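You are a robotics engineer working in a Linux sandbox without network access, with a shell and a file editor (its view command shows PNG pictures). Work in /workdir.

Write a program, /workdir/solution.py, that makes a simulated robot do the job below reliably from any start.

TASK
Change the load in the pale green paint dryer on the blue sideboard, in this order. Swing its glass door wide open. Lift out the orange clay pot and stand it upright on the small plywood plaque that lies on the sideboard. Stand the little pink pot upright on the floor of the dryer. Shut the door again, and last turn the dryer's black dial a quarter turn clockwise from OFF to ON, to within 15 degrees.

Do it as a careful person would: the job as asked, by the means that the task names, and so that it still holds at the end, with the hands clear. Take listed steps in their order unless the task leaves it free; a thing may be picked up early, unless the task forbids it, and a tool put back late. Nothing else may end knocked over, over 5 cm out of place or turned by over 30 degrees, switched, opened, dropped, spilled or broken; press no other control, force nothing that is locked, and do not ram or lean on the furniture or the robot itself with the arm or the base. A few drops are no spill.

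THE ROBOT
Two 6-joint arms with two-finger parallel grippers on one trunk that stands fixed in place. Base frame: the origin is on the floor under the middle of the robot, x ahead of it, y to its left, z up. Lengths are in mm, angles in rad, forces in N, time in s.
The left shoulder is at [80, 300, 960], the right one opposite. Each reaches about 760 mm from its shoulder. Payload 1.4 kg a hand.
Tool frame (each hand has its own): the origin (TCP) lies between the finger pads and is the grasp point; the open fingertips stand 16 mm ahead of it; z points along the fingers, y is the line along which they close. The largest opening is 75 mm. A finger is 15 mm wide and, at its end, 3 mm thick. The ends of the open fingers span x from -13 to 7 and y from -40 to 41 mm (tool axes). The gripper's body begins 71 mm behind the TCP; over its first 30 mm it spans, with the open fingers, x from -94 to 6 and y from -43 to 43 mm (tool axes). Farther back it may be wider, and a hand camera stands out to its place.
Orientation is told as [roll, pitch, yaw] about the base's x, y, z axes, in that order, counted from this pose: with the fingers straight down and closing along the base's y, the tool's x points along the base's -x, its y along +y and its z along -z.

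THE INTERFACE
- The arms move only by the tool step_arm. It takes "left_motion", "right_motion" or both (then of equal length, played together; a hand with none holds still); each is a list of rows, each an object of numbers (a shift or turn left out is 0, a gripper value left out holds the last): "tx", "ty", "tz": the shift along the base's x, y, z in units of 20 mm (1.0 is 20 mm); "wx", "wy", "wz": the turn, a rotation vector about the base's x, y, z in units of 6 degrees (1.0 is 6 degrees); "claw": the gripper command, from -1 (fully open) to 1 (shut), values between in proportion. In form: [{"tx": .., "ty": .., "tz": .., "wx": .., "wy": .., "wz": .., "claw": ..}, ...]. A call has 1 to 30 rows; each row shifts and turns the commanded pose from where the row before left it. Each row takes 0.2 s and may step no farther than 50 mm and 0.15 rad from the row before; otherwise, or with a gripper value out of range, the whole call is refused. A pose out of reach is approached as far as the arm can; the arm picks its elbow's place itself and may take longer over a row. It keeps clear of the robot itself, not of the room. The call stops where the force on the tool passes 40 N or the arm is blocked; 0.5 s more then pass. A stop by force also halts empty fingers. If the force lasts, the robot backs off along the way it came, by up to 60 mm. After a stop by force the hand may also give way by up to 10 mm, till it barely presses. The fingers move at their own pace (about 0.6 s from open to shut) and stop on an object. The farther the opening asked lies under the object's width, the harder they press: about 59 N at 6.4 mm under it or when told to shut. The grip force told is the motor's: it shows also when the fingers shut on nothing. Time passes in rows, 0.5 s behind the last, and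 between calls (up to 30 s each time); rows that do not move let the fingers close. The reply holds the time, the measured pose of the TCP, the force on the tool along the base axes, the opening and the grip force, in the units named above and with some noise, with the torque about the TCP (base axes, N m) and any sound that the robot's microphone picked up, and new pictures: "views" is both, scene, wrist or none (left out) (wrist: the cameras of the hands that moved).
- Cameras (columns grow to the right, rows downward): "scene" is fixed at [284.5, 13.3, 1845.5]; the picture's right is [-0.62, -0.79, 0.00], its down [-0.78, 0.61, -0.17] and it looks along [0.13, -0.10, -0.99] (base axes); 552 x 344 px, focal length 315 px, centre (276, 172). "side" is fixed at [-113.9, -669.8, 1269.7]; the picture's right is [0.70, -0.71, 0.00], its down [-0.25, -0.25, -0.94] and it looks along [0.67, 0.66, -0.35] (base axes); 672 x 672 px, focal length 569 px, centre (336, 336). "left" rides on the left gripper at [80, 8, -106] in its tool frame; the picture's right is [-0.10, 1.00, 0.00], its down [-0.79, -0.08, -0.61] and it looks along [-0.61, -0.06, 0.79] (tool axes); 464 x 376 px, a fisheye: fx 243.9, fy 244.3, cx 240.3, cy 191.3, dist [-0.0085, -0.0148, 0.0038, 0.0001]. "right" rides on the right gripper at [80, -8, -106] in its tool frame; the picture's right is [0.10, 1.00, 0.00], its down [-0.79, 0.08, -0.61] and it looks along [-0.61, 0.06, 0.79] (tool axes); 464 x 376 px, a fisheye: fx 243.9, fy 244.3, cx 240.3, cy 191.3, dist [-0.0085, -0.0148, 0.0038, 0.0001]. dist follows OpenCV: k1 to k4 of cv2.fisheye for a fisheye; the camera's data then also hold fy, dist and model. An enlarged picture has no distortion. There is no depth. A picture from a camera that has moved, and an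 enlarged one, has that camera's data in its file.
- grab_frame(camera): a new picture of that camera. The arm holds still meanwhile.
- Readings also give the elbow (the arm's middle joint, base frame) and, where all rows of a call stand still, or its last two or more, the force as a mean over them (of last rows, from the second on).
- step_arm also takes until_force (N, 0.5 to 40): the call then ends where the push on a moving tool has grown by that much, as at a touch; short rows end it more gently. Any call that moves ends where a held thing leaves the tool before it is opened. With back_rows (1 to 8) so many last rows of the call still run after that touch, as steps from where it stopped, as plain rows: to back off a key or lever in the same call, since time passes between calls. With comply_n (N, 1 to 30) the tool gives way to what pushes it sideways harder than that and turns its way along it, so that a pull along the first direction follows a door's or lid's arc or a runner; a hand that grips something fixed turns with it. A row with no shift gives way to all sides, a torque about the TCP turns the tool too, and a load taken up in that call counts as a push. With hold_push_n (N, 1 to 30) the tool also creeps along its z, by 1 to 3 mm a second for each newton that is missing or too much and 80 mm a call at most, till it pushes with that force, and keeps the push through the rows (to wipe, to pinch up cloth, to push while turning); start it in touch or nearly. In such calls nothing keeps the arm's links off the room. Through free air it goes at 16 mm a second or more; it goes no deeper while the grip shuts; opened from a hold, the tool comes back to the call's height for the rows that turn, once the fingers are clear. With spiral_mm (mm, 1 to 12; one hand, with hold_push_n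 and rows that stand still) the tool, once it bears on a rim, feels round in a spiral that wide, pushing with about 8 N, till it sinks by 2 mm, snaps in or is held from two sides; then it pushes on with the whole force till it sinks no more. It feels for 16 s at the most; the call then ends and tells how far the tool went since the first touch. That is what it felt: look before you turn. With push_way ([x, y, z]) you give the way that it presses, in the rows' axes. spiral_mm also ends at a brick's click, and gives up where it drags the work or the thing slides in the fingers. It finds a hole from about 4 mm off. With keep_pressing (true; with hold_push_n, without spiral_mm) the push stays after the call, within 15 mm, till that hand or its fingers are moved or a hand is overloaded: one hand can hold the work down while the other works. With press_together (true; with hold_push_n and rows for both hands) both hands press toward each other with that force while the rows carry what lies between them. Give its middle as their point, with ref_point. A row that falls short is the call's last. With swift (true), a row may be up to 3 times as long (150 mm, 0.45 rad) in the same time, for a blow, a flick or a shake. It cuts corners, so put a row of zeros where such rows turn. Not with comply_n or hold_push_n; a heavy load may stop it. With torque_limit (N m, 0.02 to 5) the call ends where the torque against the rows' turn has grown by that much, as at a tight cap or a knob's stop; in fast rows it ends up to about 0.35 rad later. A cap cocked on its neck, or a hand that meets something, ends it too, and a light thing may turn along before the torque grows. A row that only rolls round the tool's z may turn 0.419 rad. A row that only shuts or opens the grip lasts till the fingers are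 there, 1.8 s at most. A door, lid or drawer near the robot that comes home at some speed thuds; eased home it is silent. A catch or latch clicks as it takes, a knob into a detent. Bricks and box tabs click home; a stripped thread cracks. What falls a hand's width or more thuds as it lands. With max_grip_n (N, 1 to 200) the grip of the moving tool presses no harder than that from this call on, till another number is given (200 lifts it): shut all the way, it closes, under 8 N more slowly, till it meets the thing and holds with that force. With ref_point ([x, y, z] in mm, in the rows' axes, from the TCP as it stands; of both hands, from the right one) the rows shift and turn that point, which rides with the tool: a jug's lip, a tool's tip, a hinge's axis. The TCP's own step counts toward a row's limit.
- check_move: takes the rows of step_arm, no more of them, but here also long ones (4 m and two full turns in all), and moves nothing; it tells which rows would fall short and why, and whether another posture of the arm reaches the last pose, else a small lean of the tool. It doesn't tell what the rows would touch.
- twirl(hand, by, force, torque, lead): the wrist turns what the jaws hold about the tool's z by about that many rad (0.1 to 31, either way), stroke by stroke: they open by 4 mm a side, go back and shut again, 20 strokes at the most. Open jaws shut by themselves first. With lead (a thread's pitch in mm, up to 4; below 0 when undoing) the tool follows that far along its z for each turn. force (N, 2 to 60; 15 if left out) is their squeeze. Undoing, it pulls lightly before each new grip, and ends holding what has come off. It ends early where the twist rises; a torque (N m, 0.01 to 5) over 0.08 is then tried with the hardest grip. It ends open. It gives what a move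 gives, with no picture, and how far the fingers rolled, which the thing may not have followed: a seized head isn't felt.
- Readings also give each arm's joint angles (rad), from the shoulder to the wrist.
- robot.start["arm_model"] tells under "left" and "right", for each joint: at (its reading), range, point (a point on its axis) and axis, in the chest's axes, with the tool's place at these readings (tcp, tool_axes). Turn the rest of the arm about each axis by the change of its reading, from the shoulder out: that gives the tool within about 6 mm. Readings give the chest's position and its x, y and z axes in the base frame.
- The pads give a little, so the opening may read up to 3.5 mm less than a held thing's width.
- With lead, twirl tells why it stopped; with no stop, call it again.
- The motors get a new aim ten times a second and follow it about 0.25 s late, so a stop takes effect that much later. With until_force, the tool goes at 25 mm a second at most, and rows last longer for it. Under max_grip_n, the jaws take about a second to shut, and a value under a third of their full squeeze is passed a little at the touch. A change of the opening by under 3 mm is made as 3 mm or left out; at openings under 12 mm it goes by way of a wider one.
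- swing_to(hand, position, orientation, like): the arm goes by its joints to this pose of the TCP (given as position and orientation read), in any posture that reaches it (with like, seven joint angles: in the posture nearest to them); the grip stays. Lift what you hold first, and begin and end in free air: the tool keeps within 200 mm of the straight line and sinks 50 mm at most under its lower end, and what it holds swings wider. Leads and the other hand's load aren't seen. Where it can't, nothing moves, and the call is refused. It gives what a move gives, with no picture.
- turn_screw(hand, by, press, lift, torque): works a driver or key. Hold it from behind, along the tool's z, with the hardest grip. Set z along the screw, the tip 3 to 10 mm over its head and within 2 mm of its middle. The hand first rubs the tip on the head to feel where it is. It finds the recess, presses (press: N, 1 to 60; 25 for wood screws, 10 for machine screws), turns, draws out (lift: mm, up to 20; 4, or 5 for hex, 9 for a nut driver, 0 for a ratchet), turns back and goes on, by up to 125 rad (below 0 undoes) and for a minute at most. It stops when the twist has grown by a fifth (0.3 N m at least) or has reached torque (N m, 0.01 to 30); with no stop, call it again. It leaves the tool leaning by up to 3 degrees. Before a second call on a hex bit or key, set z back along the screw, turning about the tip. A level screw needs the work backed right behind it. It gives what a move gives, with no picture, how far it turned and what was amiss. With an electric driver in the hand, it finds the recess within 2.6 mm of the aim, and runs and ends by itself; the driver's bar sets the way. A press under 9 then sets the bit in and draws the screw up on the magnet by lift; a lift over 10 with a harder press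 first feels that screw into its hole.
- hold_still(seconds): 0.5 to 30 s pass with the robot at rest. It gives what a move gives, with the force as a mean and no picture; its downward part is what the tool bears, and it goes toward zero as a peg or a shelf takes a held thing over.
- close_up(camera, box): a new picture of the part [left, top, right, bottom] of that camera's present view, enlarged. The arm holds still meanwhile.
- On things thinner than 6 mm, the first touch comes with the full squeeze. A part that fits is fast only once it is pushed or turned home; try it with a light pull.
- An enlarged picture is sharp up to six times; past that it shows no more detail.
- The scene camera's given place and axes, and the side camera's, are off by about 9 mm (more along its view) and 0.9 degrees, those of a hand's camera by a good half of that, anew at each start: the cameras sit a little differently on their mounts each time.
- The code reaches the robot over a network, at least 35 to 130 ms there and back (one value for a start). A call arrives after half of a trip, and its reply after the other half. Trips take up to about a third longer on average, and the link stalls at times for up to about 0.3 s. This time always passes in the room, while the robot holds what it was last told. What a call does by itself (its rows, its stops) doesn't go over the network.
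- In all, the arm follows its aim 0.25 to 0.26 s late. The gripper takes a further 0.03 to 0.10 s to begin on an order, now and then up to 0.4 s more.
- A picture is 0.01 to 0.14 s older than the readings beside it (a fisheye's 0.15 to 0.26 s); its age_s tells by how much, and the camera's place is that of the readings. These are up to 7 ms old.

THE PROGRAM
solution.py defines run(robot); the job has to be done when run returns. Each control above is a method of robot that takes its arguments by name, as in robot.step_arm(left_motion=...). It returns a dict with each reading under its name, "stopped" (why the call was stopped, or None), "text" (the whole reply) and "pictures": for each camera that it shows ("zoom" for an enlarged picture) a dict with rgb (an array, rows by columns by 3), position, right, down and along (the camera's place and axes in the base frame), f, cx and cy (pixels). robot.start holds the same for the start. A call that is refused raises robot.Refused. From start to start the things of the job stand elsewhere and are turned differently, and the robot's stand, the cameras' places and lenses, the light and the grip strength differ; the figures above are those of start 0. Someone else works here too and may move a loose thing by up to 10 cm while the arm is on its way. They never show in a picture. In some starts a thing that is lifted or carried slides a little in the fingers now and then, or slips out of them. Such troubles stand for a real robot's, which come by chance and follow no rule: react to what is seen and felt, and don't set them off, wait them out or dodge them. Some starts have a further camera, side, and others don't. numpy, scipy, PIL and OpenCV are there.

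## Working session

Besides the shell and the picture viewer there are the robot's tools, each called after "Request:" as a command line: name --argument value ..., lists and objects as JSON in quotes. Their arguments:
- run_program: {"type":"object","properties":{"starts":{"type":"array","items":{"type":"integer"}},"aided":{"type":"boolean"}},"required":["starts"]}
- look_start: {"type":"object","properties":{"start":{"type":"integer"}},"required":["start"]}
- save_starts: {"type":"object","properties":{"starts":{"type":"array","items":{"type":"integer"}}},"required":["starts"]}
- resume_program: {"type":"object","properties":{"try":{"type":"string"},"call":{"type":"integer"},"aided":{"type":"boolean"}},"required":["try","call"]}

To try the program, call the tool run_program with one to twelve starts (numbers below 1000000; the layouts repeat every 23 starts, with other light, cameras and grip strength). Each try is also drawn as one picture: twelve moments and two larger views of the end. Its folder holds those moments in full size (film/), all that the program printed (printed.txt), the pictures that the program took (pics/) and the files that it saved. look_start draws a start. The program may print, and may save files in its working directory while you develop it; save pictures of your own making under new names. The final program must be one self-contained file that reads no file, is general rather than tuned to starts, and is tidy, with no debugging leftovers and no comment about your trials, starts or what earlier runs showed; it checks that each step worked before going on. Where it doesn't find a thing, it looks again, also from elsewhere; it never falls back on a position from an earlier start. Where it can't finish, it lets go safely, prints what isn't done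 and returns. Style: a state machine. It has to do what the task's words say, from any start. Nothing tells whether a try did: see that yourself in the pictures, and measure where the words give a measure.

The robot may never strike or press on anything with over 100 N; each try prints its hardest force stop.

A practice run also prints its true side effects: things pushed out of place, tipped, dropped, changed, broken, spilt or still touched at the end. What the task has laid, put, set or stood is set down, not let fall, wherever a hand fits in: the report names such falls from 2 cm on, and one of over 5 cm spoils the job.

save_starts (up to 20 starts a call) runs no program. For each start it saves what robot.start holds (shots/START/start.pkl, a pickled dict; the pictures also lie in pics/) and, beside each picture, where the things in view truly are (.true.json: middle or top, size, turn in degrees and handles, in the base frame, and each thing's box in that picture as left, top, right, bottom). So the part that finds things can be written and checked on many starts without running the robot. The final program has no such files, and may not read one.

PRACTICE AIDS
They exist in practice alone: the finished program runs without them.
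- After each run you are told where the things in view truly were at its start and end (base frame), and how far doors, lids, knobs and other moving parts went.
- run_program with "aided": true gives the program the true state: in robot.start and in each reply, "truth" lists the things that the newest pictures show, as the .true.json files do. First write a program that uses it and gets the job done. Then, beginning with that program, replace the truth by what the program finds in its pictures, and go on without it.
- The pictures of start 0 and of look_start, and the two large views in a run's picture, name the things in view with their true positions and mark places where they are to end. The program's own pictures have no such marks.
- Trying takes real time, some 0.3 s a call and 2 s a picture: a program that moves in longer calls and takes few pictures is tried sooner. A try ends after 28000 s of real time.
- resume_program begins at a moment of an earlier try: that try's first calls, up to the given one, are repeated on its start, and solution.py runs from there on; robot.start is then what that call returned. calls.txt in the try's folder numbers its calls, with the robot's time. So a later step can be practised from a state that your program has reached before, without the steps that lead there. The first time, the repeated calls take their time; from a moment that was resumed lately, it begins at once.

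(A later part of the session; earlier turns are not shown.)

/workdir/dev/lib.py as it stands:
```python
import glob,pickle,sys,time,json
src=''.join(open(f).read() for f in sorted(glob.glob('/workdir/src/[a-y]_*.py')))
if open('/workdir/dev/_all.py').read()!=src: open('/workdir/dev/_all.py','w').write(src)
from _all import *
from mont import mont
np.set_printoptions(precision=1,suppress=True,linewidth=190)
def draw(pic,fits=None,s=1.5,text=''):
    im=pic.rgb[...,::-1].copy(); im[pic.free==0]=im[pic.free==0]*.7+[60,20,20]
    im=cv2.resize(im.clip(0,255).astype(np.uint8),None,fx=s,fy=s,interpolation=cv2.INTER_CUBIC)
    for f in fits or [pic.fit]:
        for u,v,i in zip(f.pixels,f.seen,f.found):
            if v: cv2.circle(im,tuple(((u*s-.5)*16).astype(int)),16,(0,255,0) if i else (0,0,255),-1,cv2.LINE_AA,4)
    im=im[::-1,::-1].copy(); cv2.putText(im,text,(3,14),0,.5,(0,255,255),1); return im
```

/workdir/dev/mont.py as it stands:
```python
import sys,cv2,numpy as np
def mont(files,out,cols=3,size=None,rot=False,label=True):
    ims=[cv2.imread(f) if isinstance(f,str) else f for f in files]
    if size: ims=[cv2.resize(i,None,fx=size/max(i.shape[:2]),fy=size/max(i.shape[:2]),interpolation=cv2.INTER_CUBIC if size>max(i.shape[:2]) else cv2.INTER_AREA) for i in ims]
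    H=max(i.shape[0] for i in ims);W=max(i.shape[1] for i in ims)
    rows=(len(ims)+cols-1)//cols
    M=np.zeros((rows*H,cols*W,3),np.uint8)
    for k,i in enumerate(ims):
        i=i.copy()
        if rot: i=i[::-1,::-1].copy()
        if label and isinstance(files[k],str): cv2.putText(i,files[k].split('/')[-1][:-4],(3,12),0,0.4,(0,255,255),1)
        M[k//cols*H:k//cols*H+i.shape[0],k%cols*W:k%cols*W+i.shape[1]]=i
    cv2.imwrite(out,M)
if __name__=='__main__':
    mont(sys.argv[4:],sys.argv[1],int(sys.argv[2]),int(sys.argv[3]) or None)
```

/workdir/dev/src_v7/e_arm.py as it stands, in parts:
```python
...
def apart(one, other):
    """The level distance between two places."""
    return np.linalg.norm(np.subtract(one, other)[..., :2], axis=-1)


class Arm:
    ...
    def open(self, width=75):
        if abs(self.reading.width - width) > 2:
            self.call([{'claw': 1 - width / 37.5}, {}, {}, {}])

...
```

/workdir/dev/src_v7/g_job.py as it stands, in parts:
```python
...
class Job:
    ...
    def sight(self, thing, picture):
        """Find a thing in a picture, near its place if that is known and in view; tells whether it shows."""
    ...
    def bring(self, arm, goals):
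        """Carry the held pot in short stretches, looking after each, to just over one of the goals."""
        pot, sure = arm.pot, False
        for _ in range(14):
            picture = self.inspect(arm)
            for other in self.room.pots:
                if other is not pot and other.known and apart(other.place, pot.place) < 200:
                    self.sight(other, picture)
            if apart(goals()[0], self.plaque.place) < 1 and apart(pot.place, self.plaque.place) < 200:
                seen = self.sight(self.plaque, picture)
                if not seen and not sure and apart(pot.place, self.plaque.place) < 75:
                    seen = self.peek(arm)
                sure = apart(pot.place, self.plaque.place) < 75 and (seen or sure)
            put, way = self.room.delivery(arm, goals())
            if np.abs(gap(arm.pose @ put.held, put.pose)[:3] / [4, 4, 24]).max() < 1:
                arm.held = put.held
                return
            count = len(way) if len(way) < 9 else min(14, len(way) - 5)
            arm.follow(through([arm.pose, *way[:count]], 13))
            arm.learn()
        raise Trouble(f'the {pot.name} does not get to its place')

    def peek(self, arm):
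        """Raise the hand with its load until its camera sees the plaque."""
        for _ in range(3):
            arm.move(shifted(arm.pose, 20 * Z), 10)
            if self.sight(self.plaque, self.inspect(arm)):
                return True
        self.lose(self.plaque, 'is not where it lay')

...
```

Request:
run_program --starts '[112,113,114,115,116,117,118,119,120,121,122,123]'

```text
start 112: the program ran to its end; ended at 370 s after 177 calls; force stops 0; side effects: none; picture: runs/030_start112/film.png
truly, at the start (base frame, mm): dryer door middle [632.0, 104.0, 906.0], turned to 0.0 degrees (shut 0.0, open 110.0); spare clay pot middle [690.0, 100.0, 848.0], turned 90.0 degrees; spare plaque middle [586.0, -194.0, 803.0], turned 101.0 degrees; painted mini pot middle [568.0, -30.0, 820.0], turned -12.0 degrees; dryer dial middle [631.0, -30.0, 880.0], turned to 0.0 degrees (shut 0.0, open 90.0); lamp tray middle [727.0, -330.0, 821.0], slid to 0.0 (shut 0.0, open 115.0); lamp start key middle [730.0, -380.0, 902.0], slid to -0.0 (shut 0.0, open 3.0); UV resin lamp middle [760.0, -330.0, 850.0], turned -90.0 degrees; top sideboard drawer middle [698.0, -450.0, 628.0], slid to 0.0 (shut 0.0, open 348.0); kitchen scale tare button middle [584.0, -675.0, 819.0], slid to -0.0 (shut 0.0, open 2.0); kitchen scale middle [670.0, -620.0, 809.0], turned -90.0 degrees
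truly, at the end (base frame, mm): dryer door middle [632.0, 103.0, 906.0], turned to 0.0 degrees (shut 0.0, open 110.0); spare clay pot middle [584.0, -197.0, 834.0], turned 51.0 degrees; spare plaque middle [586.0, -194.0, 803.0], turned 101.0 degrees; painted mini pot middle [677.0, 103.0, 840.0], turned 14.0 degrees; dryer dial middle [631.0, -30.0, 880.0], turned to 90.0 degrees (shut 0.0, open 90.0)
truly, parts that move: dryer door turns from 0 (shut) to 110 (open) degrees: 0 at the start, 0 to 104.7 on the way, 0 at the end; dryer dial turns from 0 (shut) to 90 (open) degrees: 0 at the start, 0 to 90 on the way, 90 at the end; lamp tray slides from 0 (shut) to 115 (open) mm: 0 at the start, 0 to 0 on the way, 0 at the end; lamp start key slides from 0 (shut) to 3 (open) mm: -0 at the start, -0 to -0 on the way, -0 at the end; top sideboard drawer slides from 0 (shut) to 348 (open) mm: 0 at the start, 0 to 0 on the way, 0 at the end; kitchen scale tare button slides from 0 (shut) to 2 (open) mm: -0 at the start, -0 to -0 on the way, -0 at the end; dryer fan turns from 0 (shut) to 360 (open) degrees: 0 at the start, 0 to 36376.6 on the way, 36376.6 at the end; left sideboard door turns from 0 (shut) to 108 (open) degrees: 0 at the start, 0 to 0 on the way, 0 at the end
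Trouble: the orange pot cannot be set down as it is held
Trouble: the plaque is not where it lay
The job is done.

start 113: the program ran to its end; ended at 291 s after 121 calls; force stops 0; side effects: none; picture: runs/030_start113/film.png
truly, at the start (base frame, mm): dryer door middle [632.0, 54.0, 906.0], turned to 0.0 degrees (shut 0.0, open 110.0); spare clay pot middle [690.0, 50.0, 848.0], turned 90.0 degrees; spare plaque middle [605.0, -452.0, 803.0], turned -39.0 degrees; painted mini pot middle [562.0, -118.0, 820.0], turned -20.0 degrees; dryer dial middle [631.0, -80.0, 880.0], turned to 0.0 degrees (shut 0.0, open 90.0)
truly, at the end (base frame, mm): dryer door middle [632.0, 53.0, 906.0], turned to 0.0 degrees (shut 0.0, open 110.0); spare clay pot middle [600.0, -448.0, 834.0], turned 28.0 degrees; spare plaque middle [605.0, -452.0, 803.0], turned -39.0 degrees; painted mini pot middle [678.0, 54.0, 840.0], turned 13.0 degrees; paint dryer top [710.0, 55.0, 820.0], turned 90.0 degrees; dryer dial middle [631.0, -80.0, 880.0], turned to 90.0 degrees (shut 0.0, open 90.0)
truly, parts that move: dryer door turns from 0 (shut) to 110 (open) degrees: 0 at the start, 0 to 104.5 on the way, 0 at the end; dryer dial turns from 0 (shut) to 90 (open) degrees: 0 at the start, 0 to 90 on the way, 90 at the end; lamp start key slides from 0 (shut) to 3 (open) mm: -0 at the start, -0 to -0 on the way, -0 at the end; lamp tray slides from 0 (shut) to 115 (open) mm: 0 at the start, 0 to 0 on the way, 0 at the end; dryer fan turns from 0 (shut) to 360 (open) degrees: 0 at the start, 0 to 35117 on the way, 35117 at the end; left sideboard door turns from 0 (shut) to 108 (open) degrees: 0 at the start, 0 to 0 on the way, 0 at the end; top sideboard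 drawer slides from 0 (shut) to 348 (open) mm: 0 at the start, 0 to 0 on the way, 0 at the end; dial turns from 0 (shut) to 355 (open) degrees: 0 at the start, 0 to 0 on the way, 0 at the end
The job is done.

start 114: the program ran to its end; ended at 320 s after 141 calls; force stops 0; side effects: none; picture: runs/030_start114/film.png
truly, at the start (base frame, mm): dryer door middle [632.0, 4.0, 906.0], turned to 0.0 degrees (shut 0.0, open 110.0); spare clay pot middle [690.0, 0.0, 848.0], turned 90.0 degrees; spare plaque middle [579.0, -425.0, 803.0], turned 43.0 degrees; painted mini pot middle [684.0, -268.0, 820.0], turned 77.0 degrees; paint dryer top [710.0, 5.0, 820.0], turned 90.0 degrees; dryer dial middle [631.0, -130.0, 880.0], turned to 0.0 degrees (shut 0.0, open 90.0)
truly, at the end (base frame, mm): dryer door middle [632.0, 3.0, 906.0], turned to 0.0 degrees (shut 0.0, open 110.0); spare clay pot middle [580.0, -427.0, 834.0], turned 66.0 degrees; spare plaque middle [579.0, -425.0, 803.0], turned 43.0 degrees; painted mini pot middle [678.0, 21.0, 840.0], turned 123.0 degrees; paint dryer top [710.0, 5.0, 820.0], turned 90.0 degrees; dryer dial middle [631.0, -130.0, 880.0], turned to 90.0 degrees (shut 0.0, open 90.0)
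truly, parts that move: dryer door turns from 0 (shut) to 110 (open) degrees: 0 at the start, 0 to 105.2 on the way, 0 at the end; dryer dial turns from 0 (shut) to 90 (open) degrees: 0 at the start, 0 to 90 on the way, 90 at the end; lamp start key slides from 0 (shut) to 3 (open) mm: -0 at the start, -0 to -0 on the way, -0 at the end; lamp tray slides from 0 (shut) to 115 (open) mm: 0 at the start, 0 to 0 on the way, 0 at the end; dryer fan turns from 0 (shut) to 360 (open) degrees: 0 at the start, 0 to 35476.9 on the way, 35476.9 at the end; left sideboard door turns from 0 (shut) to 108 (open) degrees: 0 at the start, 0 to 0 on the way, 0 at the end; top sideboard drawer slides from 0 (shut) to 348 (open) mm: 0 at the start, 0 to 0 on the way, 0 at the end; kitchen scale tare button slides from 0 (shut) to 2 (open) mm: -0 at the start, -0 to -0 on the way, -0 at the end
The job is done.

start 115: the program ran to its end; ended at 250 s after 108 calls; force stops 0; side effects: none; picture: runs/030_start115/film.png
truly, at the start (base frame, mm): dryer door middle [632.0, 4.0, 906.0], turned to 0.0 degrees (shut 0.0, open 110.0); spare clay pot middle [690.0, 0.0, 848.0], turned 90.0 degrees; spare plaque middle [584.0, -412.0, 803.0], turned -54.0 degrees; painted mini pot middle [608.0, -244.0, 820.0], turned 17.0 degrees; dryer dial middle [631.0, -130.0, 880.0], turned to 0.0 degrees (shut 0.0, open 90.0)
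truly, at the end (base frame, mm): dryer door middle [632.0, 3.0, 906.0], turned to 0.0 degrees (shut 0.0, open 110.0); spare clay pot middle [583.0, -411.0, 834.0], turned 78.0 degrees; spare plaque middle [584.0, -413.0, 803.0], turned -54.0 degrees; painted mini pot middle [680.0, -14.0, 840.0], turned 12.0 degrees; paint dryer top [709.0, 5.0, 820.0], turned 90.0 degrees; dryer dial middle [631.0, -130.0, 880.0], turned to 90.0 degrees (shut 0.0, open 90.0)
truly, parts that move: dryer door turns from 0 (shut) to 110 (open) degrees: 0 at the start, 0 to 104.5 on the way, 0 at the end; dryer dial turns from 0 (shut) to 90 (open) degrees: 0 at the start, 0 to 90 on the way, 90 at the end; lamp start key slides from 0 (shut) to 3 (open) mm: -0 at the start, -0 to -0 on the way, -0 at the end; lamp tray slides from 0 (shut) to 115 (open) mm: 0 at the start, 0 to 0 on the way, 0 at the end; dryer fan turns from 0 (shut) to 360 (open) degrees: 0 at the start, -0.1 to 40335.7 on the way, 40335.7 at the end; left sideboard door turns from 0 (shut) to 108 (open) degrees: 0 at the start, 0 to 0 on the way, 0 at the end; top sideboard drawer slides from 0 (shut) to 348 (open) mm: 0 at the start, 0 to 0 on the way, 0 at the end; kitchen scale tare button slides from 0 (shut) to 2 (open) mm: -0 at the start, -0 to -0 on the way, -0 at the end
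The job is done.

start 116: the program ran to its end; ended at 258 s after 106 calls; force stops 0; side effects: none; picture: runs/030_start116/film.png
truly, at the start (base frame, mm): dryer door middle [582.0, 104.0, 906.0], turned to 0.0 degrees (shut 0.0, open 110.0); spare clay pot middle [640.0, 100.0, 848.0], turned 90.0 degrees; spare plaque middle [549.0, -364.0, 803.0], turned 60.0 degrees; painted mini pot middle [583.0, -175.0, 820.0], turned -158.0 degrees; dryer dial middle [581.0, -30.0, 880.0], turned to 0.0 degrees (shut 0.0, open 90.0); lamp tray middle [677.0, -330.0, 821.0], slid to 0.0 (shut 0.0, open 115.0); lamp start key middle [680.0, -380.0, 902.0], slid to -0.0 (shut 0.0, open 3.0); UV resin lamp middle [710.0, -330.0, 850.0], turned -90.0 degrees; top sideboard drawer middle [648.0, -450.0, 628.0], slid to 0.0 (shut 0.0, open 348.0); kitchen scale middle [620.0, -620.0, 809.0], turned -90.0 degrees; kitchen scale tare button middle [534.0, -675.0, 819.0], slid to -0.0 (shut 0.0, open 2.0); paint dryer middle [675.0, 74.0, 902.0], turned -90.0 degrees
truly, at the end (base frame, mm): dryer door middle [582.0, 103.0, 906.0], turned to 0.0 degrees (shut 0.0, open 110.0); spare clay pot middle [545.0, -364.0, 834.0], turned 70.0 degrees; spare plaque middle [549.0, -364.0, 803.0], turned 61.0 degrees; painted mini pot middle [628.0, 105.0, 840.0], turned -153.0 degrees; paint dryer top [660.0, 105.0, 820.0], turned 90.0 degrees; dryer dial middle [581.0, -30.0, 880.0], turned to 90.0 degrees (shut 0.0, open 90.0); lamp start key middle [680.0, -380.0, 902.0], slid to -0.0 (shut 0.0, open 3.0); lamp tray middle [677.0, -330.0, 821.0], slid to 0.0 (shut 0.0, open 115.0)
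truly, parts that move: dryer door turns from 0 (shut) to 110 (open) degrees: 0 at the start, 0 to 104.4 on the way, 0 at the end; dryer dial turns from 0 (shut) to 90 (open) degrees: 0 at the start, 0 to 90 on the way, 90 at the end; lamp tray slides from 0 (shut) to 115 (open) mm: 0 at the start, 0 to 0 on the way, 0 at the end; lamp start key slides from 0 (shut) to 3 (open) mm: -0 at the start, -0 to -0 on the way, -0 at the end; top sideboard drawer slides from 0 (shut) to 348 (open) mm: 0 at the start, 0 to 0 on the way, 0 at the end; kitchen scale tare button slides from 0 (shut) to 2 (open) mm: -0 at the start, -0 to -0 on the way, -0 at the end; dryer fan turns from 0 (shut) to 360 (open) degrees: 0 at the start, 0 to 35626.8 on the way, 35626.8 at the end; left sideboard door turns from 0 (shut) to 108 (open) degrees: 0 at the start, 0 to 0 on the way, 0 at the end
The job is done.

start 117: the program ran to its end; ended at 324 s after 143 calls; force stops 0; side effects: none; picture: runs/030_start117/film.png
truly, at the start (base frame, mm): dryer door middle [632.0, 104.0, 906.0], turned to 0.0 degrees (shut 0.0, open 110.0); spare clay pot middle [690.0, 100.0, 848.0], turned 90.0 degrees; spare plaque middle [592.0, -402.0, 803.0], turned 117.0 degrees; painted mini pot middle [715.0, -142.0, 820.0], turned -127.0 degrees; dryer dial middle [631.0, -30.0, 880.0], turned to 0.0 degrees (shut 0.0, open 90.0)
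truly, at the end (base frame, mm): dryer door middle [632.0, 104.0, 906.0], turned to 0.0 degrees (shut 0.0, open 110.0); spare clay pot middle [591.0, -402.0, 834.0], turned 28.0 degrees; spare plaque middle [592.0, -402.0, 803.0], turned 117.0 degrees; painted mini pot middle [679.0, 107.0, 840.0], turned -78.0 degrees; dryer dial middle [631.0, -30.0, 880.0], turned to 90.0 degrees (shut 0.0, open 90.0)
truly, parts that move: dryer door turns from 0 (shut) to 110 (open) degrees: 0 at the start, 0 to 104.8 on the way, 0 at the end; dryer dial turns from 0 (shut) to 90 (open) degrees: 0 at the start, 0 to 90 on the way, 90 at the end; lamp start key slides from 0 (shut) to 3 (open) mm: -0 at the start, -0 to -0 on the way, -0 at the end; lamp tray slides from 0 (shut) to 115 (open) mm: 0 at the start, 0 to 0 on the way, 0 at the end; dryer fan turns from 0 (shut) to 360 (open) degrees: 0 at the start, 0 to 34787 on the way, 34787 at the end; left sideboard door turns from 0 (shut) to 108 (open) degrees: 0 at the start, 0 to 0 on the way, 0 at the end; top sideboard drawer slides from 0 (shut) to 348 (open) mm: 0 at the start, 0 to 0 on the way, 0 at the end; dial turns from 0 (shut) to 355 (open) degrees: 0 at the start, 0 to 0 on the way, 0 at the end
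The job is done.

start 118: the program ran to its end; ended at 266 s after 117 calls; force stops 0; side effects: none; picture: runs/030_start118/film.png
truly, at the start (base frame, mm): dryer door middle [632.0, 4.0, 906.0], turned to 0.0 degrees (shut 0.0, open 110.0); spare clay pot middle [690.0, 0.0, 848.0], turned 90.0 degrees; spare plaque middle [584.0, -489.0, 803.0], turned 13.0 degrees; painted mini pot middle [628.0, -282.0, 820.0], turned 143.0 degrees; paint dryer top [710.0, 5.0, 820.0], turned 90.0 degrees; dryer dial middle [631.0, -130.0, 880.0], turned to 0.0 degrees (shut 0.0, open 90.0)
truly, at the end (base frame, mm): dryer door middle [632.0, 3.0, 906.0], turned to 0.0 degrees (shut 0.0, open 110.0); spare clay pot middle [586.0, -492.0, 834.0], turned 64.0 degrees; spare plaque middle [584.0, -489.0, 803.0], turned 13.0 degrees; painted mini pot middle [679.0, -14.0, 840.0], turned 140.0 degrees; paint dryer top [710.0, 5.0, 820.0], turned 90.0 degrees; dryer dial middle [631.0, -130.0, 880.0], turned to 90.0 degrees (shut 0.0, open 90.0)
truly, parts that move: dryer door turns from 0 (shut) to 110 (open) degrees: 0 at the start, 0 to 103.6 on the way, 0 at the end; dryer dial turns from 0 (shut) to 90 (open) degrees: 0 at the start, 0 to 90 on the way, 90 at the end; lamp start key slides from 0 (shut) to 3 (open) mm: -0 at the start, -0 to -0 on the way, -0 at the end; lamp tray slides from 0 (shut) to 115 (open) mm: 0 at the start, 0 to 0 on the way, 0 at the end; dryer fan turns from 0 (shut) to 360 (open) degrees: 0 at the start, 0 to 35087 on the way, 35087 at the end; left sideboard door turns from 0 (shut) to 108 (open) degrees: 0 at the start, 0 to 0 on the way, 0 at the end; top sideboard drawer slides from 0 (shut) to 348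 (open) mm: 0 at the start, 0 to 0 on the way, 0 at the end; kitchen scale tare button slides from 0 (shut) to 2 (open) mm: -0 at the start, -0 to -0 on the way, -0 at the end
The job is done.

start 119: the program ran to its end; ended at 253 s after 107 calls; force stops 0; side effects: none; picture: runs/030_start119/film.png
truly, at the start (base frame, mm): dryer door middle [632.0, 4.0, 906.0], turned to 0.0 degrees (shut 0.0, open 110.0); spare clay pot middle [690.0, 0.0, 848.0], turned 90.0 degrees; spare plaque middle [617.0, -436.0, 803.0], turned 60.0 degrees; painted mini pot middle [617.0, -229.0, 820.0], turned 70.0 degrees; paint dryer top [710.0, 5.0, 820.0], turned 90.0 degrees; dryer dial middle [631.0, -130.0, 880.0], turned to 0.0 degrees (shut 0.0, open 90.0)
truly, at the end (base frame, mm): dryer door middle [632.0, 4.0, 906.0], turned to 0.0 degrees (shut 0.0, open 110.0); spare clay pot middle [612.0, -437.0, 834.0], turned 80.0 degrees; spare plaque middle [617.0, -436.0, 803.0], turned 60.0 degrees; painted mini pot middle [679.0, 3.0, 840.0], turned 64.0 degrees; paint dryer top [710.0, 5.0, 820.0], turned 90.0 degrees; dryer dial middle [631.0, -130.0, 880.0], turned to 90.0 degrees (shut 0.0, open 90.0)
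truly, parts that move: dryer door turns from 0 (shut) to 110 (open) degrees: 0 at the start, 0 to 103.6 on the way, 0 at the end; dryer dial turns from 0 (shut) to 90 (open) degrees: 0 at the start, 0 to 90 on the way, 90 at the end; lamp start key slides from 0 (shut) to 3 (open) mm: -0 at the start, -0 to -0 on the way, -0 at the end; lamp tray slides from 0 (shut) to 115 (open) mm: 0 at the start, 0 to 0 on the way, 0 at the end; dryer fan turns from 0 (shut) to 360 (open) degrees: 0 at the start, 0 to 35656.8 on the way, 35656.8 at the end; left sideboard door turns from 0 (shut) to 108 (open) degrees: 0 at the start, 0 to 0 on the way, 0 at the end; top sideboard drawer slides from 0 (shut) to 348 (open) mm: 0 at the start, 0 to 0 on the way, 0 at the end; kitchen scale tare button slides from 0 (shut) to 2 (open) mm: -0 at the start, -0 to -0 on the way, -0 at the end
The job is done.

start 120: the program ran to its end; ended at 300 s after 131 calls; force stops 0; side effects: none; picture: runs/030_start120/film.png
truly, at the start (base frame, mm): dryer door middle [632.0, 54.0, 906.0], turned to 0.0 degrees (shut 0.0, open 110.0); spare clay pot middle [690.0, 50.0, 848.0], turned 90.0 degrees; spare plaque middle [608.0, -329.0, 803.0], turned 101.0 degrees; painted mini pot middle [731.0, -181.0, 820.0], turned -154.0 degrees; paint dryer top [710.0, 55.0, 820.0], turned 90.0 degrees; dryer dial middle [631.0, -80.0, 880.0], turned to 0.0 degrees (shut 0.0, open 90.0)
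truly, at the end (base frame, mm): dryer door middle [632.0, 54.0, 906.0], turned to 0.0 degrees (shut 0.0, open 110.0); spare clay pot middle [607.0, -331.0, 834.0], turned 77.0 degrees; spare plaque middle [608.0, -329.0, 803.0], turned 101.0 degrees; painted mini pot middle [679.0, 56.0, 840.0], turned -132.0 degrees; paint dryer top [710.0, 55.0, 820.0], turned 90.0 degrees; dryer dial middle [631.0, -80.0, 880.0], turned to 90.0 degrees (shut 0.0, open 90.0)
truly, parts that move: dryer door turns from 0 (shut) to 110 (open) degrees: 0 at the start, 0 to 103.9 on the way, 0 at the end; dryer dial turns from 0 (shut) to 90 (open) degrees: 0 at the start, 0 to 90 on the way, 90 at the end; lamp start key slides from 0 (shut) to 3 (open) mm: -0 at the start, -0 to -0 on the way, -0 at the end; lamp tray slides from 0 (shut) to 115 (open) mm: 0 at the start, 0 to 0 on the way, 0 at the end; dryer fan turns from 0 (shut) to 360 (open) degrees: 0 at the start, 0 to 35266.9 on the way, 35266.9 at the end; left sideboard door turns from 0 (shut) to 108 (open) degrees: 0 at the start, 0 to 0 on the way, 0 at the end; top sideboard drawer slides from 0 (shut) to 348 (open) mm: 0 at the start, 0 to 0 on the way, 0 at the end; kitchen scale tare button slides from 0 (shut) to 2 (open) mm: -0 at the start, -0 to -0 on the way, -0 at the end
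The job is done.

start 121: the program ran to its end; ended at 334 s after 145 calls; force stops 0; side effects: none; picture: runs/030_start121/film.png
truly, at the start (base frame, mm): dryer door middle [632.0, 54.0, 906.0], turned to 0.0 degrees (shut 0.0, open 110.0); spare clay pot middle [690.0, 50.0, 848.0], turned 90.0 degrees; spare plaque middle [617.0, -380.0, 803.0], turned -38.0 degrees; painted mini pot middle [675.0, -198.0, 820.0], turned 9.0 degrees; paint dryer top [710.0, 55.0, 820.0], turned 90.0 degrees; dryer dial middle [631.0, -80.0, 880.0], turned to 0.0 degrees (shut 0.0, open 90.0)
truly, at the end (base frame, mm): dryer door middle [632.0, 54.0, 906.0], turned to 0.0 degrees (shut 0.0, open 110.0); spare clay pot middle [616.0, -378.0, 834.0], turned 30.0 degrees; spare plaque middle [617.0, -380.0, 803.0], turned -38.0 degrees; painted mini pot middle [683.0, 56.0, 840.0], turned 57.0 degrees; paint dryer top [710.0, 55.0, 820.0], turned 90.0 degrees; dryer dial middle [631.0, -80.0, 880.0], turned to 90.0 degrees (shut 0.0, open 90.0)
truly, parts that move: dryer door turns from 0 (shut) to 110 (open) degrees: 0 at the start, 0 to 104.8 on the way, 0 at the end; dryer dial turns from 0 (shut) to 90 (open) degrees: 0 at the start, 0 to 90 on the way, 90 at the end; lamp start key slides from 0 (shut) to 3 (open) mm: -0 at the start, -0 to -0 on the way, -0 at the end; lamp tray slides from 0 (shut) to 115 (open) mm: 0 at the start, 0 to 0 on the way, 0 at the end; dryer fan turns from 0 (shut) to 360 (open) degrees: 0 at the start, 0 to 35176.9 on the way, 35176.9 at the end; left sideboard door turns from 0 (shut) to 108 (open) degrees: 0 at the start, 0 to 0 on the way, 0 at the end; top sideboard drawer slides from 0 (shut) to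 348 (open) mm: 0 at the start, 0 to 0 on the way, 0 at the end; dial turns from 0 (shut) to 355 (open) degrees: 0 at the start, 0 to 0 on the way, 0 at the end
The job is done.

start 122: the program ran to its end; ended at 313 s after 137 calls; force stops 0; side effects: none; picture: runs/030_start122/film.png
truly, at the start (base frame, mm): dryer door middle [632.0, 54.0, 906.0], turned to 0.0 degrees (shut 0.0, open 110.0); spare clay pot middle [690.0, 50.0, 848.0], turned 90.0 degrees; spare plaque middle [574.0, -340.0, 803.0], turned 102.0 degrees; painted mini pot middle [572.0, -230.0, 820.0], turned 29.0 degrees; paint dryer top [710.0, 55.0, 820.0], turned 90.0 degrees; dryer dial middle [631.0, -80.0, 880.0], turned to 0.0 degrees (shut 0.0, open 90.0)
truly, at the end (base frame, mm): dryer door middle [631.0, 54.0, 906.0], turned to 0.0 degrees (shut 0.0, open 110.0); spare clay pot middle [571.0, -341.0, 834.0], turned 74.0 degrees; spare plaque middle [574.0, -340.0, 803.0], turned 102.0 degrees; painted mini pot middle [676.0, 39.0, 840.0], turned 31.0 degrees; paint dryer top [709.0, 55.0, 820.0], turned 90.0 degrees; dryer dial middle [629.0, -79.0, 880.0], turned to 90.0 degrees (shut 0.0, open 90.0)
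truly, parts that move: dryer door turns from 0 (shut) to 110 (open) degrees: 0 at the start, 0 to 105.2 on the way, 0 at the end; dryer dial turns from 0 (shut) to 90 (open) degrees: 0 at the start, 0 to 90 on the way, 90 at the end; lamp start key slides from 0 (shut) to 3 (open) mm: -0 at the start, -0 to -0 on the way, -0 at the end; lamp tray slides from 0 (shut) to 115 (open) mm: 0 at the start, 0 to 0 on the way, 0 at the end; dryer fan turns from 0 (shut) to 360 (open) degrees: 0 at the start, 0 to 38026.1 on the way, 38026.1 at the end; left sideboard door turns from 0 (shut) to 108 (open) degrees: 0 at the start, 0 to 0 on the way, 0 at the end; top sideboard drawer slides from 0 (shut) to 348 (open) mm: 0 at the start, 0 to 0 on the way, 0 at the end; kitchen scale tare button slides from 0 (shut) to 2 (open) mm: -0 at the start, -0 to -0 on the way, -0 at the end
The job is done.

start 123: the program ran to its end; ended at 346 s after 149 calls; force stops 0; side effects: none; picture: runs/030_start123/film.png
truly, at the start (base frame, mm): dryer door middle [632.0, 54.0, 906.0], turned to 0.0 degrees (shut 0.0, open 110.0); spare clay pot middle [690.0, 50.0, 848.0], turned 90.0 degrees; spare plaque middle [573.0, -440.0, 803.0], turned 9.0 degrees; painted mini pot middle [677.0, -195.0, 820.0], turned 173.0 degrees; paint dryer top [710.0, 55.0, 820.0], turned 90.0 degrees; dryer dial middle [631.0, -80.0, 880.0], turned to 0.0 degrees (shut 0.0, open 90.0)
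truly, at the end (base frame, mm): dryer door middle [632.0, 54.0, 906.0], turned to 0.0 degrees (shut 0.0, open 110.0); spare clay pot middle [568.0, -440.0, 834.0], turned 17.0 degrees; spare plaque middle [573.0, -440.0, 803.0], turned 9.0 degrees; painted mini pot middle [679.0, 58.0, 840.0], turned -131.0 degrees; paint dryer top [710.0, 55.0, 820.0], turned 90.0 degrees; dryer dial middle [631.0, -80.0, 880.0], turned to 90.0 degrees (shut 0.0, open 90.0)
truly, parts that move: dryer door turns from 0 (shut) to 110 (open) degrees: 0 at the start, 0 to 104.1 on the way, 0 at the end; dryer dial turns from 0 (shut) to 90 (open) degrees: 0 at the start, 0 to 90 on the way, 90 at the end; lamp start key slides from 0 (shut) to 3 (open) mm: -0 at the start, -0 to -0 on the way, -0 at the end; lamp tray slides from 0 (shut) to 115 (open) mm: 0 at the start, 0 to 0 on the way, 0 at the end; dryer fan turns from 0 (shut) to 360 (open) degrees: 0 at the start, 0 to 35746.8 on the way, 35746.8 at the end; left sideboard door turns from 0 (shut) to 108 (open) degrees: 0 at the start, 0 to 0 on the way, 0 at the end; top sideboard drawer slides from 0 (shut) to 348 (open) mm: 0 at the start, 0 to 0 on the way, 0 at the end; kitchen scale tare button slides from 0 (shut) to 2 (open) mm: -0 at the start, -0 to -0 on the way, -0 at the end
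The job is done.
```

View /workdir/runs/030_start112/film.png

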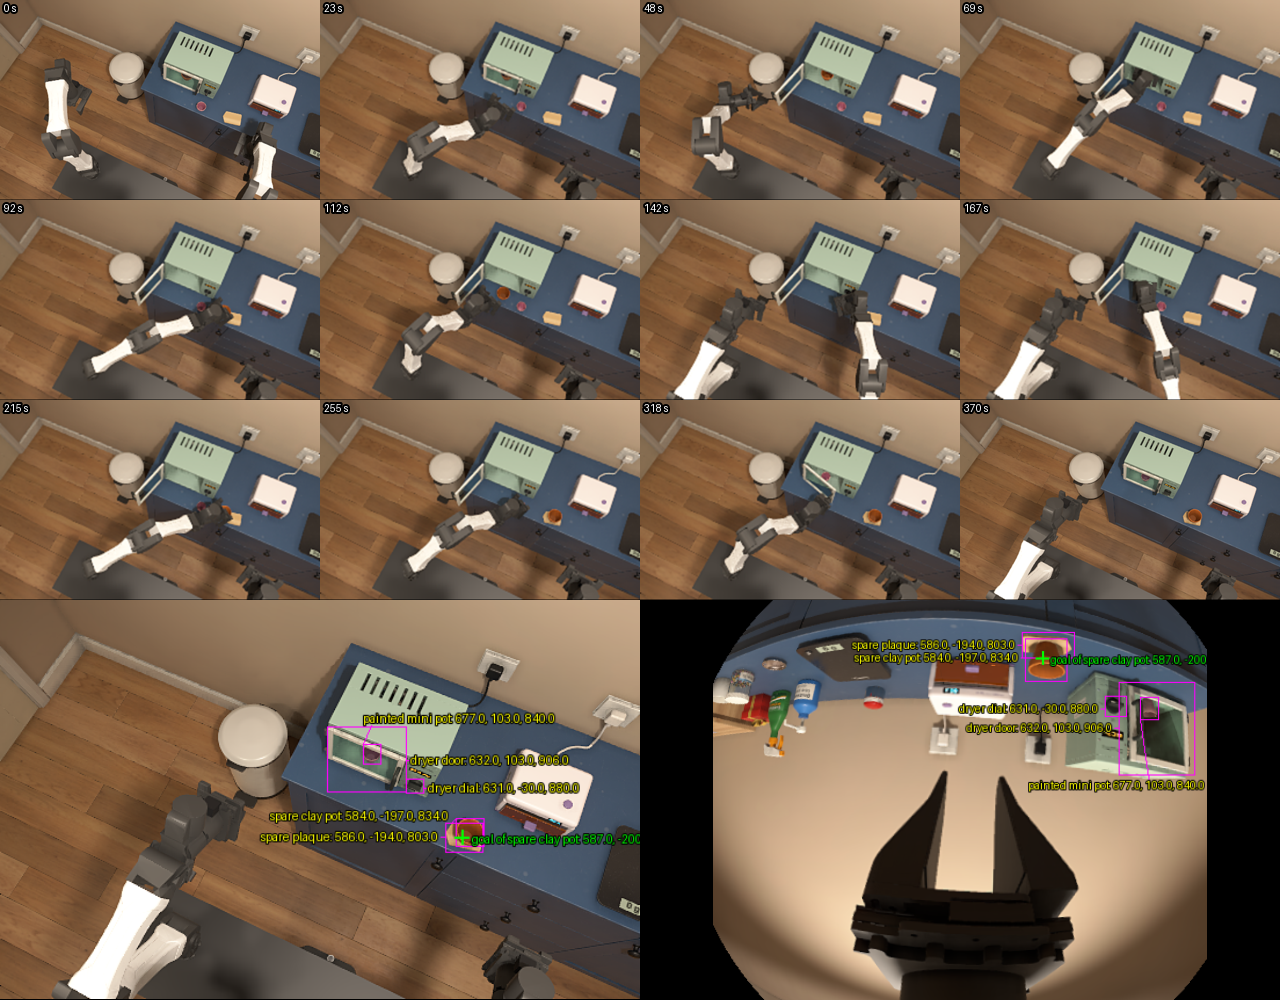

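```bash
cd /workdir; ls runs/030_start112 | head; ls runs/030_start112/pics | wc -l; sed -n 1,3p runs/030_start112/calls.txt | cut -c1-300; head -30 dev/rep.py; ls runs/030_start112/pics | grep png | tr '\n' ' ' | cut -c1-1500
```

```text
calls.txt
film
film.png
pics
printed.txt
solution.py
126
1 3.6 s step_arm
2 4.4 s step_arm
3 8.4 s step_arm
from lib import *
def replay(run,upto=1e9):
    log=pickle.load(open(f'../runs/{run}/log.pkl','rb')); B=Belief(log[0][2]); T={t['name']:t for t in log[0][2]['truth']}; O=np.array(T['dryer dial']['pivot'])+[0,130,-80]; first=True
    for k,(n,a,r,tag) in enumerate(log[1:],1):
        if k>upto: break
        for h in r['pictures']:
            if h not in('left','right'): continue
            p=Picture(r,h); now={t['name']:t for t in r['truth']}; T.update(now)
            if abs(T['dryer door']['now']-B.state[7])>3: B.state[7]=T['dryer door']['now']; B.loosen(7,1.)
            if tag=='survey':
                B.calibrate(p); B.spot(p)
                if first: B.observe(p,False)
                first=False
            ok=B.observe(p)
            yield k,tag,p,B,ok,now,O,r
000_left.png 000_right.png 000_scene.png 000_side.png 002_left.png 005_right.png 009_right.png 014_left.png 016_left.png 027_left.png 032_left.png 035_left.png 037_left.png 046_left.png 049_left.png 052_left.png 054_left.png 056_left.png 059_left.png 061_left.png 064_left.png 069_left.png 073_right.png 076_right.png 083_right.png 085_right.png 088_right.png 090_right.png 092_right.png 093_right.png 096_right.png 099_right.png 101_right.png 103_right.png 106_right.png 108_right.png 114_right.png 116_right.png 120_left.png 123_left.png 130_left.png 132_left.png 135_left.png 137_left.png 139_left.png 141_left.png 146_left.png 150_left.png 154_left.png 159_left.png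 161_left.png 163_left.png 165_left.png 168_left.png 170_left.png 174_left.png 178_right.png 182_left.png 185_left.png 196_left.png 201_right.png 204_right.png 213_right.png 
```

```bash
cd /workdir/dev; cat > t49.py <<'EOF'
import sys,cv2,numpy as np,glob
from mont import mont
run=sys.argv[1]; ims=[]
for k in sys.argv[2].split(','):
    f=glob.glob(f'../runs/{run}/pics/{int(k):03d}_*.png')[0]; im=cv2.imread(f)[::-1,::-1]; im=(255*(im/255)**.7).astype(np.uint8)
    im=cv2.resize(im,None,fx=.7,fy=.7,interpolation=cv2.INTER_AREA); cv2.putText(im,f.split('/')[-1],(3,14),0,.45,(0,255,255),1); ims.append(im)
mont(ims,'v.png',4)
EOF
python t49.py 030_start112 49,52,54,56,85,88,90,92,93,96,99,101
```

```text
(no output)
```

View /workdir/dev/v.png

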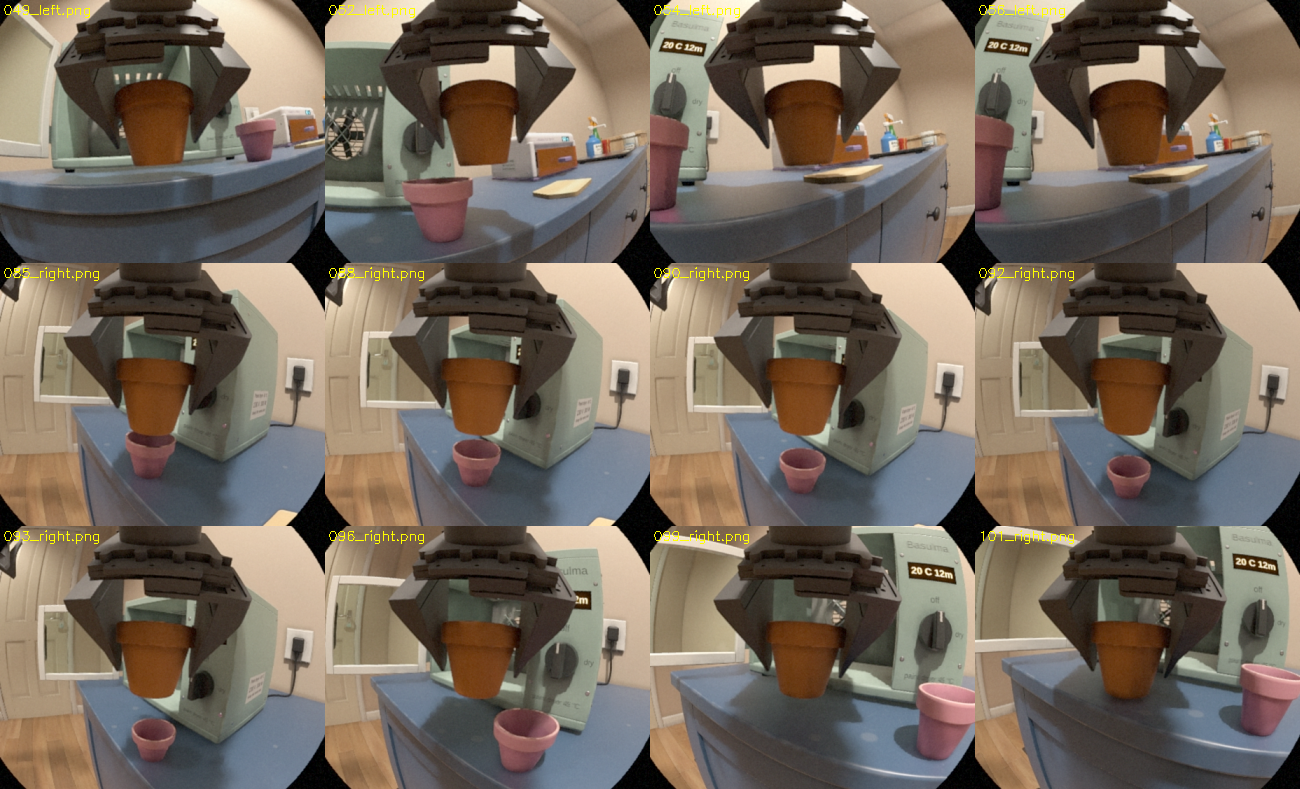

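```bash
cd /workdir; python - <<'EOF'
G='src/g_job.py'; s=open(G).read()
old='''                seen = self.sight(self.plaque, picture)
                if not seen and not sure and apart(pot.place, self.plaque.place) < 75:
                    seen = self.peek(arm)
                sure = apart(pot.place, self.plaque.place) < 75 and (seen or sure)
'''
new='''                seen = self.sight(self.plaque, picture)
                if not seen and not sure and apart(pot.place, self.plaque.place) < 75 and pot.place[2] < 45:
                    seen = self.peek(arm)
                sure = apart(pot.place, self.plaque.place) < 75 and (seen or sure)
'''
assert s.count(old)==1; s=s.replace(old,new)
s=s.replace('''"""Raise the hand with its load until its camera sees the plaque."""''','''"""Raise a low hand with its load until its camera sees the plaque."""''')
open(G,'w').write(s)
EOF
dev/mk.sh
```

```text
(no output)
```

Request:
run_program --starts '[112,20,43]' --aided true

```text
start 112: the program ran to its end; ended at 323 s after 149 calls; force stops 0; side effects: spare pot tipped; picture: runs/031_start112/film.png
truly, at the start (base frame, mm): dryer door middle [632.0, 104.0, 906.0], turned to 0.0 degrees (shut 0.0, open 110.0); spare clay pot middle [690.0, 100.0, 848.0], turned 90.0 degrees; spare plaque middle [586.0, -194.0, 803.0], turned 101.0 degrees; painted mini pot middle [568.0, -30.0, 820.0], turned -12.0 degrees; dryer dial middle [631.0, -30.0, 880.0], turned to 0.0 degrees (shut 0.0, open 90.0); lamp tray middle [727.0, -330.0, 821.0], slid to 0.0 (shut 0.0, open 115.0); lamp start key middle [730.0, -380.0, 902.0], slid to -0.0 (shut 0.0, open 3.0); UV resin lamp middle [760.0, -330.0, 850.0], turned -90.0 degrees; top sideboard drawer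 middle [698.0, -450.0, 628.0], slid to 0.0 (shut 0.0, open 348.0); kitchen scale tare button middle [584.0, -675.0, 819.0], slid to -0.0 (shut 0.0, open 2.0); kitchen scale middle [670.0, -620.0, 809.0], turned -90.0 degrees
truly, at the end (base frame, mm): dryer door middle [620.0, 103.0, 906.0], turned to 0.0 degrees (shut 0.0, open 110.0); spare clay pot middle [548.0, -101.0, 824.0], turned 61.0 degrees; spare plaque middle [586.0, -194.0, 803.0], turned 101.0 degrees; painted mini pot middle [662.0, 106.0, 840.0], turned 53.0 degrees; dryer dial middle [615.0, -30.0, 880.0], turned to 89.9 degrees (shut 0.0, open 90.0)
truly, parts that move: dryer door turns from 0 (shut) to 110 (open) degrees: 0 at the start, 0 to 104.8 on the way, 0 at the end; dryer dial turns from 0 (shut) to 90 (open) degrees: 0 at the start, 0 to 89.9 on the way, 89.9 at the end; lamp tray slides from 0 (shut) to 115 (open) mm: 0 at the start, 0 to 0 on the way, 0 at the end; lamp start key slides from 0 (shut) to 3 (open) mm: -0 at the start, -0 to -0 on the way, -0 at the end; top sideboard drawer slides from 0 (shut) to 348 (open) mm: 0 at the start, 0 to 0 on the way, 0 at the end; kitchen scale tare button slides from 0 (shut) to 2 (open) mm: -0 at the start, -0 to -0 on the way, -0 at the end; dryer fan turns from 0 (shut) to 360 (open) degrees: 0 at the start, 0 to 46065 on the way, 46065 at the end; left sideboard door turns from 0 (shut) to 108 (open) degrees: 0 at the start, 0 to 0 on the way, 0 at the end
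[24 58s] take left orange pot [48.9 -0.1 20.2] 231/y1/p27/h28/r0/a4/s0
[26 62s] MOVED orange pot [50.  0. 20.] [104. -39.  20.] hand [-28.4  -0.5 103.4]
[26 62s] take left orange pot [108.2 -40.4  19.2] 2066/y-20/p17/h48/r0/a0/s19
[46 97s] MOVED orange pot [104. -39.  20.] [37.  2. 20.] hand [-112.7   57.6  103.8]
[46 97s] take left orange pot [38.9  2.2 19.5] 176/y1/p27/h36/r0/a4/s-0
[63 128s]    sight plaque  [ -63.6 -192.3    4.8] true [ -53.4 -296.9    6. ] err [-10.1 104.7  -1.2]
[71 143s]    sight orange pot FALLEN 45 [ -42.3 -244.3    1.7] true [ -65. -190.    0.] err [ 37.  -40.2   0. ]
Trouble: the orange pot has tipped over
[74 152s]    sight orange pot FALLEN 70 [ -80.5 -192.2    5.9] true [ -65. -190.    0.] err [-8.7 16.6  0. ]
[75 154s]    sight orange pot  [ -72.7 -191.1    5.6] true [ -65. -190.    0.] err [-7.7 -1.1  5.6]
[75 154s] take left pink pot [ -71.3 -130.3   -0.1] 340/y-69/p37/h32/r7/a16/s-0
[93 196s] take left pink pot [-51.1 -16.9  -0.2] 169/y-23/p30/h24/r0/a4/s0
[145 314s] MOVED orange pot [ -65. -190.    0.] [ -92. -201.  -22.] hand [ -81.6 -136.4   79.2]
[145 314s] MOVED pink pot [33.  7. 20.] [22.  6. 20.] hand [ -81.6 -136.4   79.2]
[148 317s] REDISCOVERED [621.3 118.1 799.1   0.  -95.8 361.3 204.2   0.   -0.2]
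The job is done.
calls 150 time 323.4

start 20: the program ran to its end; ended at 236 s after 108 calls; force stops 0; side effects: none; picture: runs/031_start20/film.png
truly, at the start (base frame, mm): dryer door middle [632.0, 104.0, 906.0], turned to 0.0 degrees (shut 0.0, open 110.0); spare clay pot middle [690.0, 100.0, 848.0], turned 90.0 degrees; spare plaque middle [586.0, -194.0, 803.0], turned 101.0 degrees; painted mini pot middle [568.0, -30.0, 820.0], turned -12.0 degrees; dryer dial middle [631.0, -30.0, 880.0], turned to 0.0 degrees (shut 0.0, open 90.0)
truly, at the end (base frame, mm): dryer door middle [632.0, 104.0, 906.0], turned to 0.0 degrees (shut 0.0, open 110.0); spare clay pot middle [584.0, -195.0, 834.0], turned 44.0 degrees; spare plaque middle [586.0, -194.0, 803.0], turned 101.0 degrees; painted mini pot middle [679.0, 90.0, 840.0], turned 18.0 degrees; dryer dial middle [631.0, -30.0, 880.0], turned to 90.0 degrees (shut 0.0, open 90.0)
truly, parts that move: dryer door turns from 0 (shut) to 110 (open) degrees: 0 at the start, 0 to 104.5 on the way, 0 at the end; dryer dial turns from 0 (shut) to 90 (open) degrees: 0 at the start, 0 to 90 on the way, 90 at the end; lamp start key slides from 0 (shut) to 3 (open) mm: -0 at the start, -0 to -0 on the way, -0 at the end; lamp tray slides from 0 (shut) to 115 (open) mm: 0 at the start, 0 to 0 on the way, 0 at the end; dryer fan turns from 0 (shut) to 360 (open) degrees: 0 at the start, 0 to 40515.8 on the way, 40515.8 at the end; left sideboard door turns from 0 (shut) to 108 (open) degrees: 0 at the start, 0 to 0 on the way, 0 at the end; top sideboard drawer slides from 0 (shut) to 348 (open) mm: 0 at the start, 0 to 0 on the way, 0 at the end
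[24 58s] take left orange pot [47.9  0.5 20.5] 210/y1/p27/h28/r0/a4/s0
[51 105s] take left pink pot [ -71.8 -129.8    0.2] 163/y-29/p30/h24/r0/a4/s0
[102 220s] # ["right hand out of reach, approached as far as the arm can: row 1 (row 1: the arm can't take that pose from this posture; short by 0.0 mm and 0.07 rad)"]
The job is done.
calls 109 time 236.0

start 43: the program ran to its end; ended at 235 s after 101 calls; force stops 0; side effects: none; picture: runs/031_start43/film.png
truly, at the start (base frame, mm): dryer door middle [632.0, 104.0, 906.0], turned to 0.0 degrees (shut 0.0, open 110.0); spare clay pot middle [690.0, 100.0, 848.0], turned 90.0 degrees; spare plaque middle [586.0, -194.0, 803.0], turned 101.0 degrees; painted mini pot middle [568.0, -30.0, 820.0], turned -12.0 degrees; paint dryer top [710.0, 105.0, 820.0], turned 90.0 degrees; dryer dial middle [631.0, -30.0, 880.0], turned to 0.0 degrees (shut 0.0, open 90.0); lamp tray middle [727.0, -330.0, 821.0], slid to 0.0 (shut 0.0, open 115.0); lamp start key middle [730.0, -380.0, 902.0], slid to -0.0 (shut 0.0, open 3.0); UV resin lamp middle [760.0, -330.0, 850.0], turned -90.0 degrees; kitchen scale tare button middle [584.0, -675.0, 819.0], slid to -0.0 (shut 0.0, open 2.0); top sideboard drawer middle [698.0, -450.0, 628.0], slid to 0.0 (shut 0.0, open 348.0); kitchen scale middle [670.0, -620.0, 809.0], turned -90.0 degrees
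truly, at the end (base frame, mm): dryer door middle [632.0, 103.0, 906.0], turned to 0.0 degrees (shut 0.0, open 110.0); spare clay pot middle [582.0, -194.0, 834.0], turned 44.0 degrees; spare plaque middle [586.0, -194.0, 803.0], turned 101.0 degrees; painted mini pot middle [677.0, 104.0, 840.0], turned 14.0 degrees; dryer dial middle [631.0, -30.0, 880.0], turned to 90.0 degrees (shut 0.0, open 90.0)
truly, parts that move: dryer door turns from 0 (shut) to 110 (open) degrees: 0 at the start, 0 to 105.4 on the way, 0 at the end; dryer dial turns from 0 (shut) to 90 (open) degrees: 0 at the start, 0 to 90 on the way, 90 at the end; lamp tray slides from 0 (shut) to 115 (open) mm: 0 at the start, 0 to 0 on the way, 0 at the end; lamp start key slides from 0 (shut) to 3 (open) mm: -0 at the start, -0 to -0 on the way, -0 at the end; kitchen scale tare button slides from 0 (shut) to 2 (open) mm: -0 at the start, -0 to -0 on the way, -0 at the end; top sideboard drawer slides from 0 (shut) to 348 (open) mm: 0 at the start, 0 to 0 on the way, 0 at the end; dryer fan turns from 0 (shut) to 360 (open) degrees: 0 at the start, 0 to 36856.5 on the way, 36856.5 at the end; left sideboard door turns from 0 (shut) to 108 (open) degrees: 0 at the start, 0 to 0 on the way, 0 at the end
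[24 60s] take left orange pot [51.9 -0.4 19.6] 274/y1/p27/h28/r0/a4/s0
[50 108s] take left pink pot [ -71.5 -129.8    0.5] 160/y-29/p30/h24/r0/a4/s0
The job is done.
calls 102 time 234.7
```

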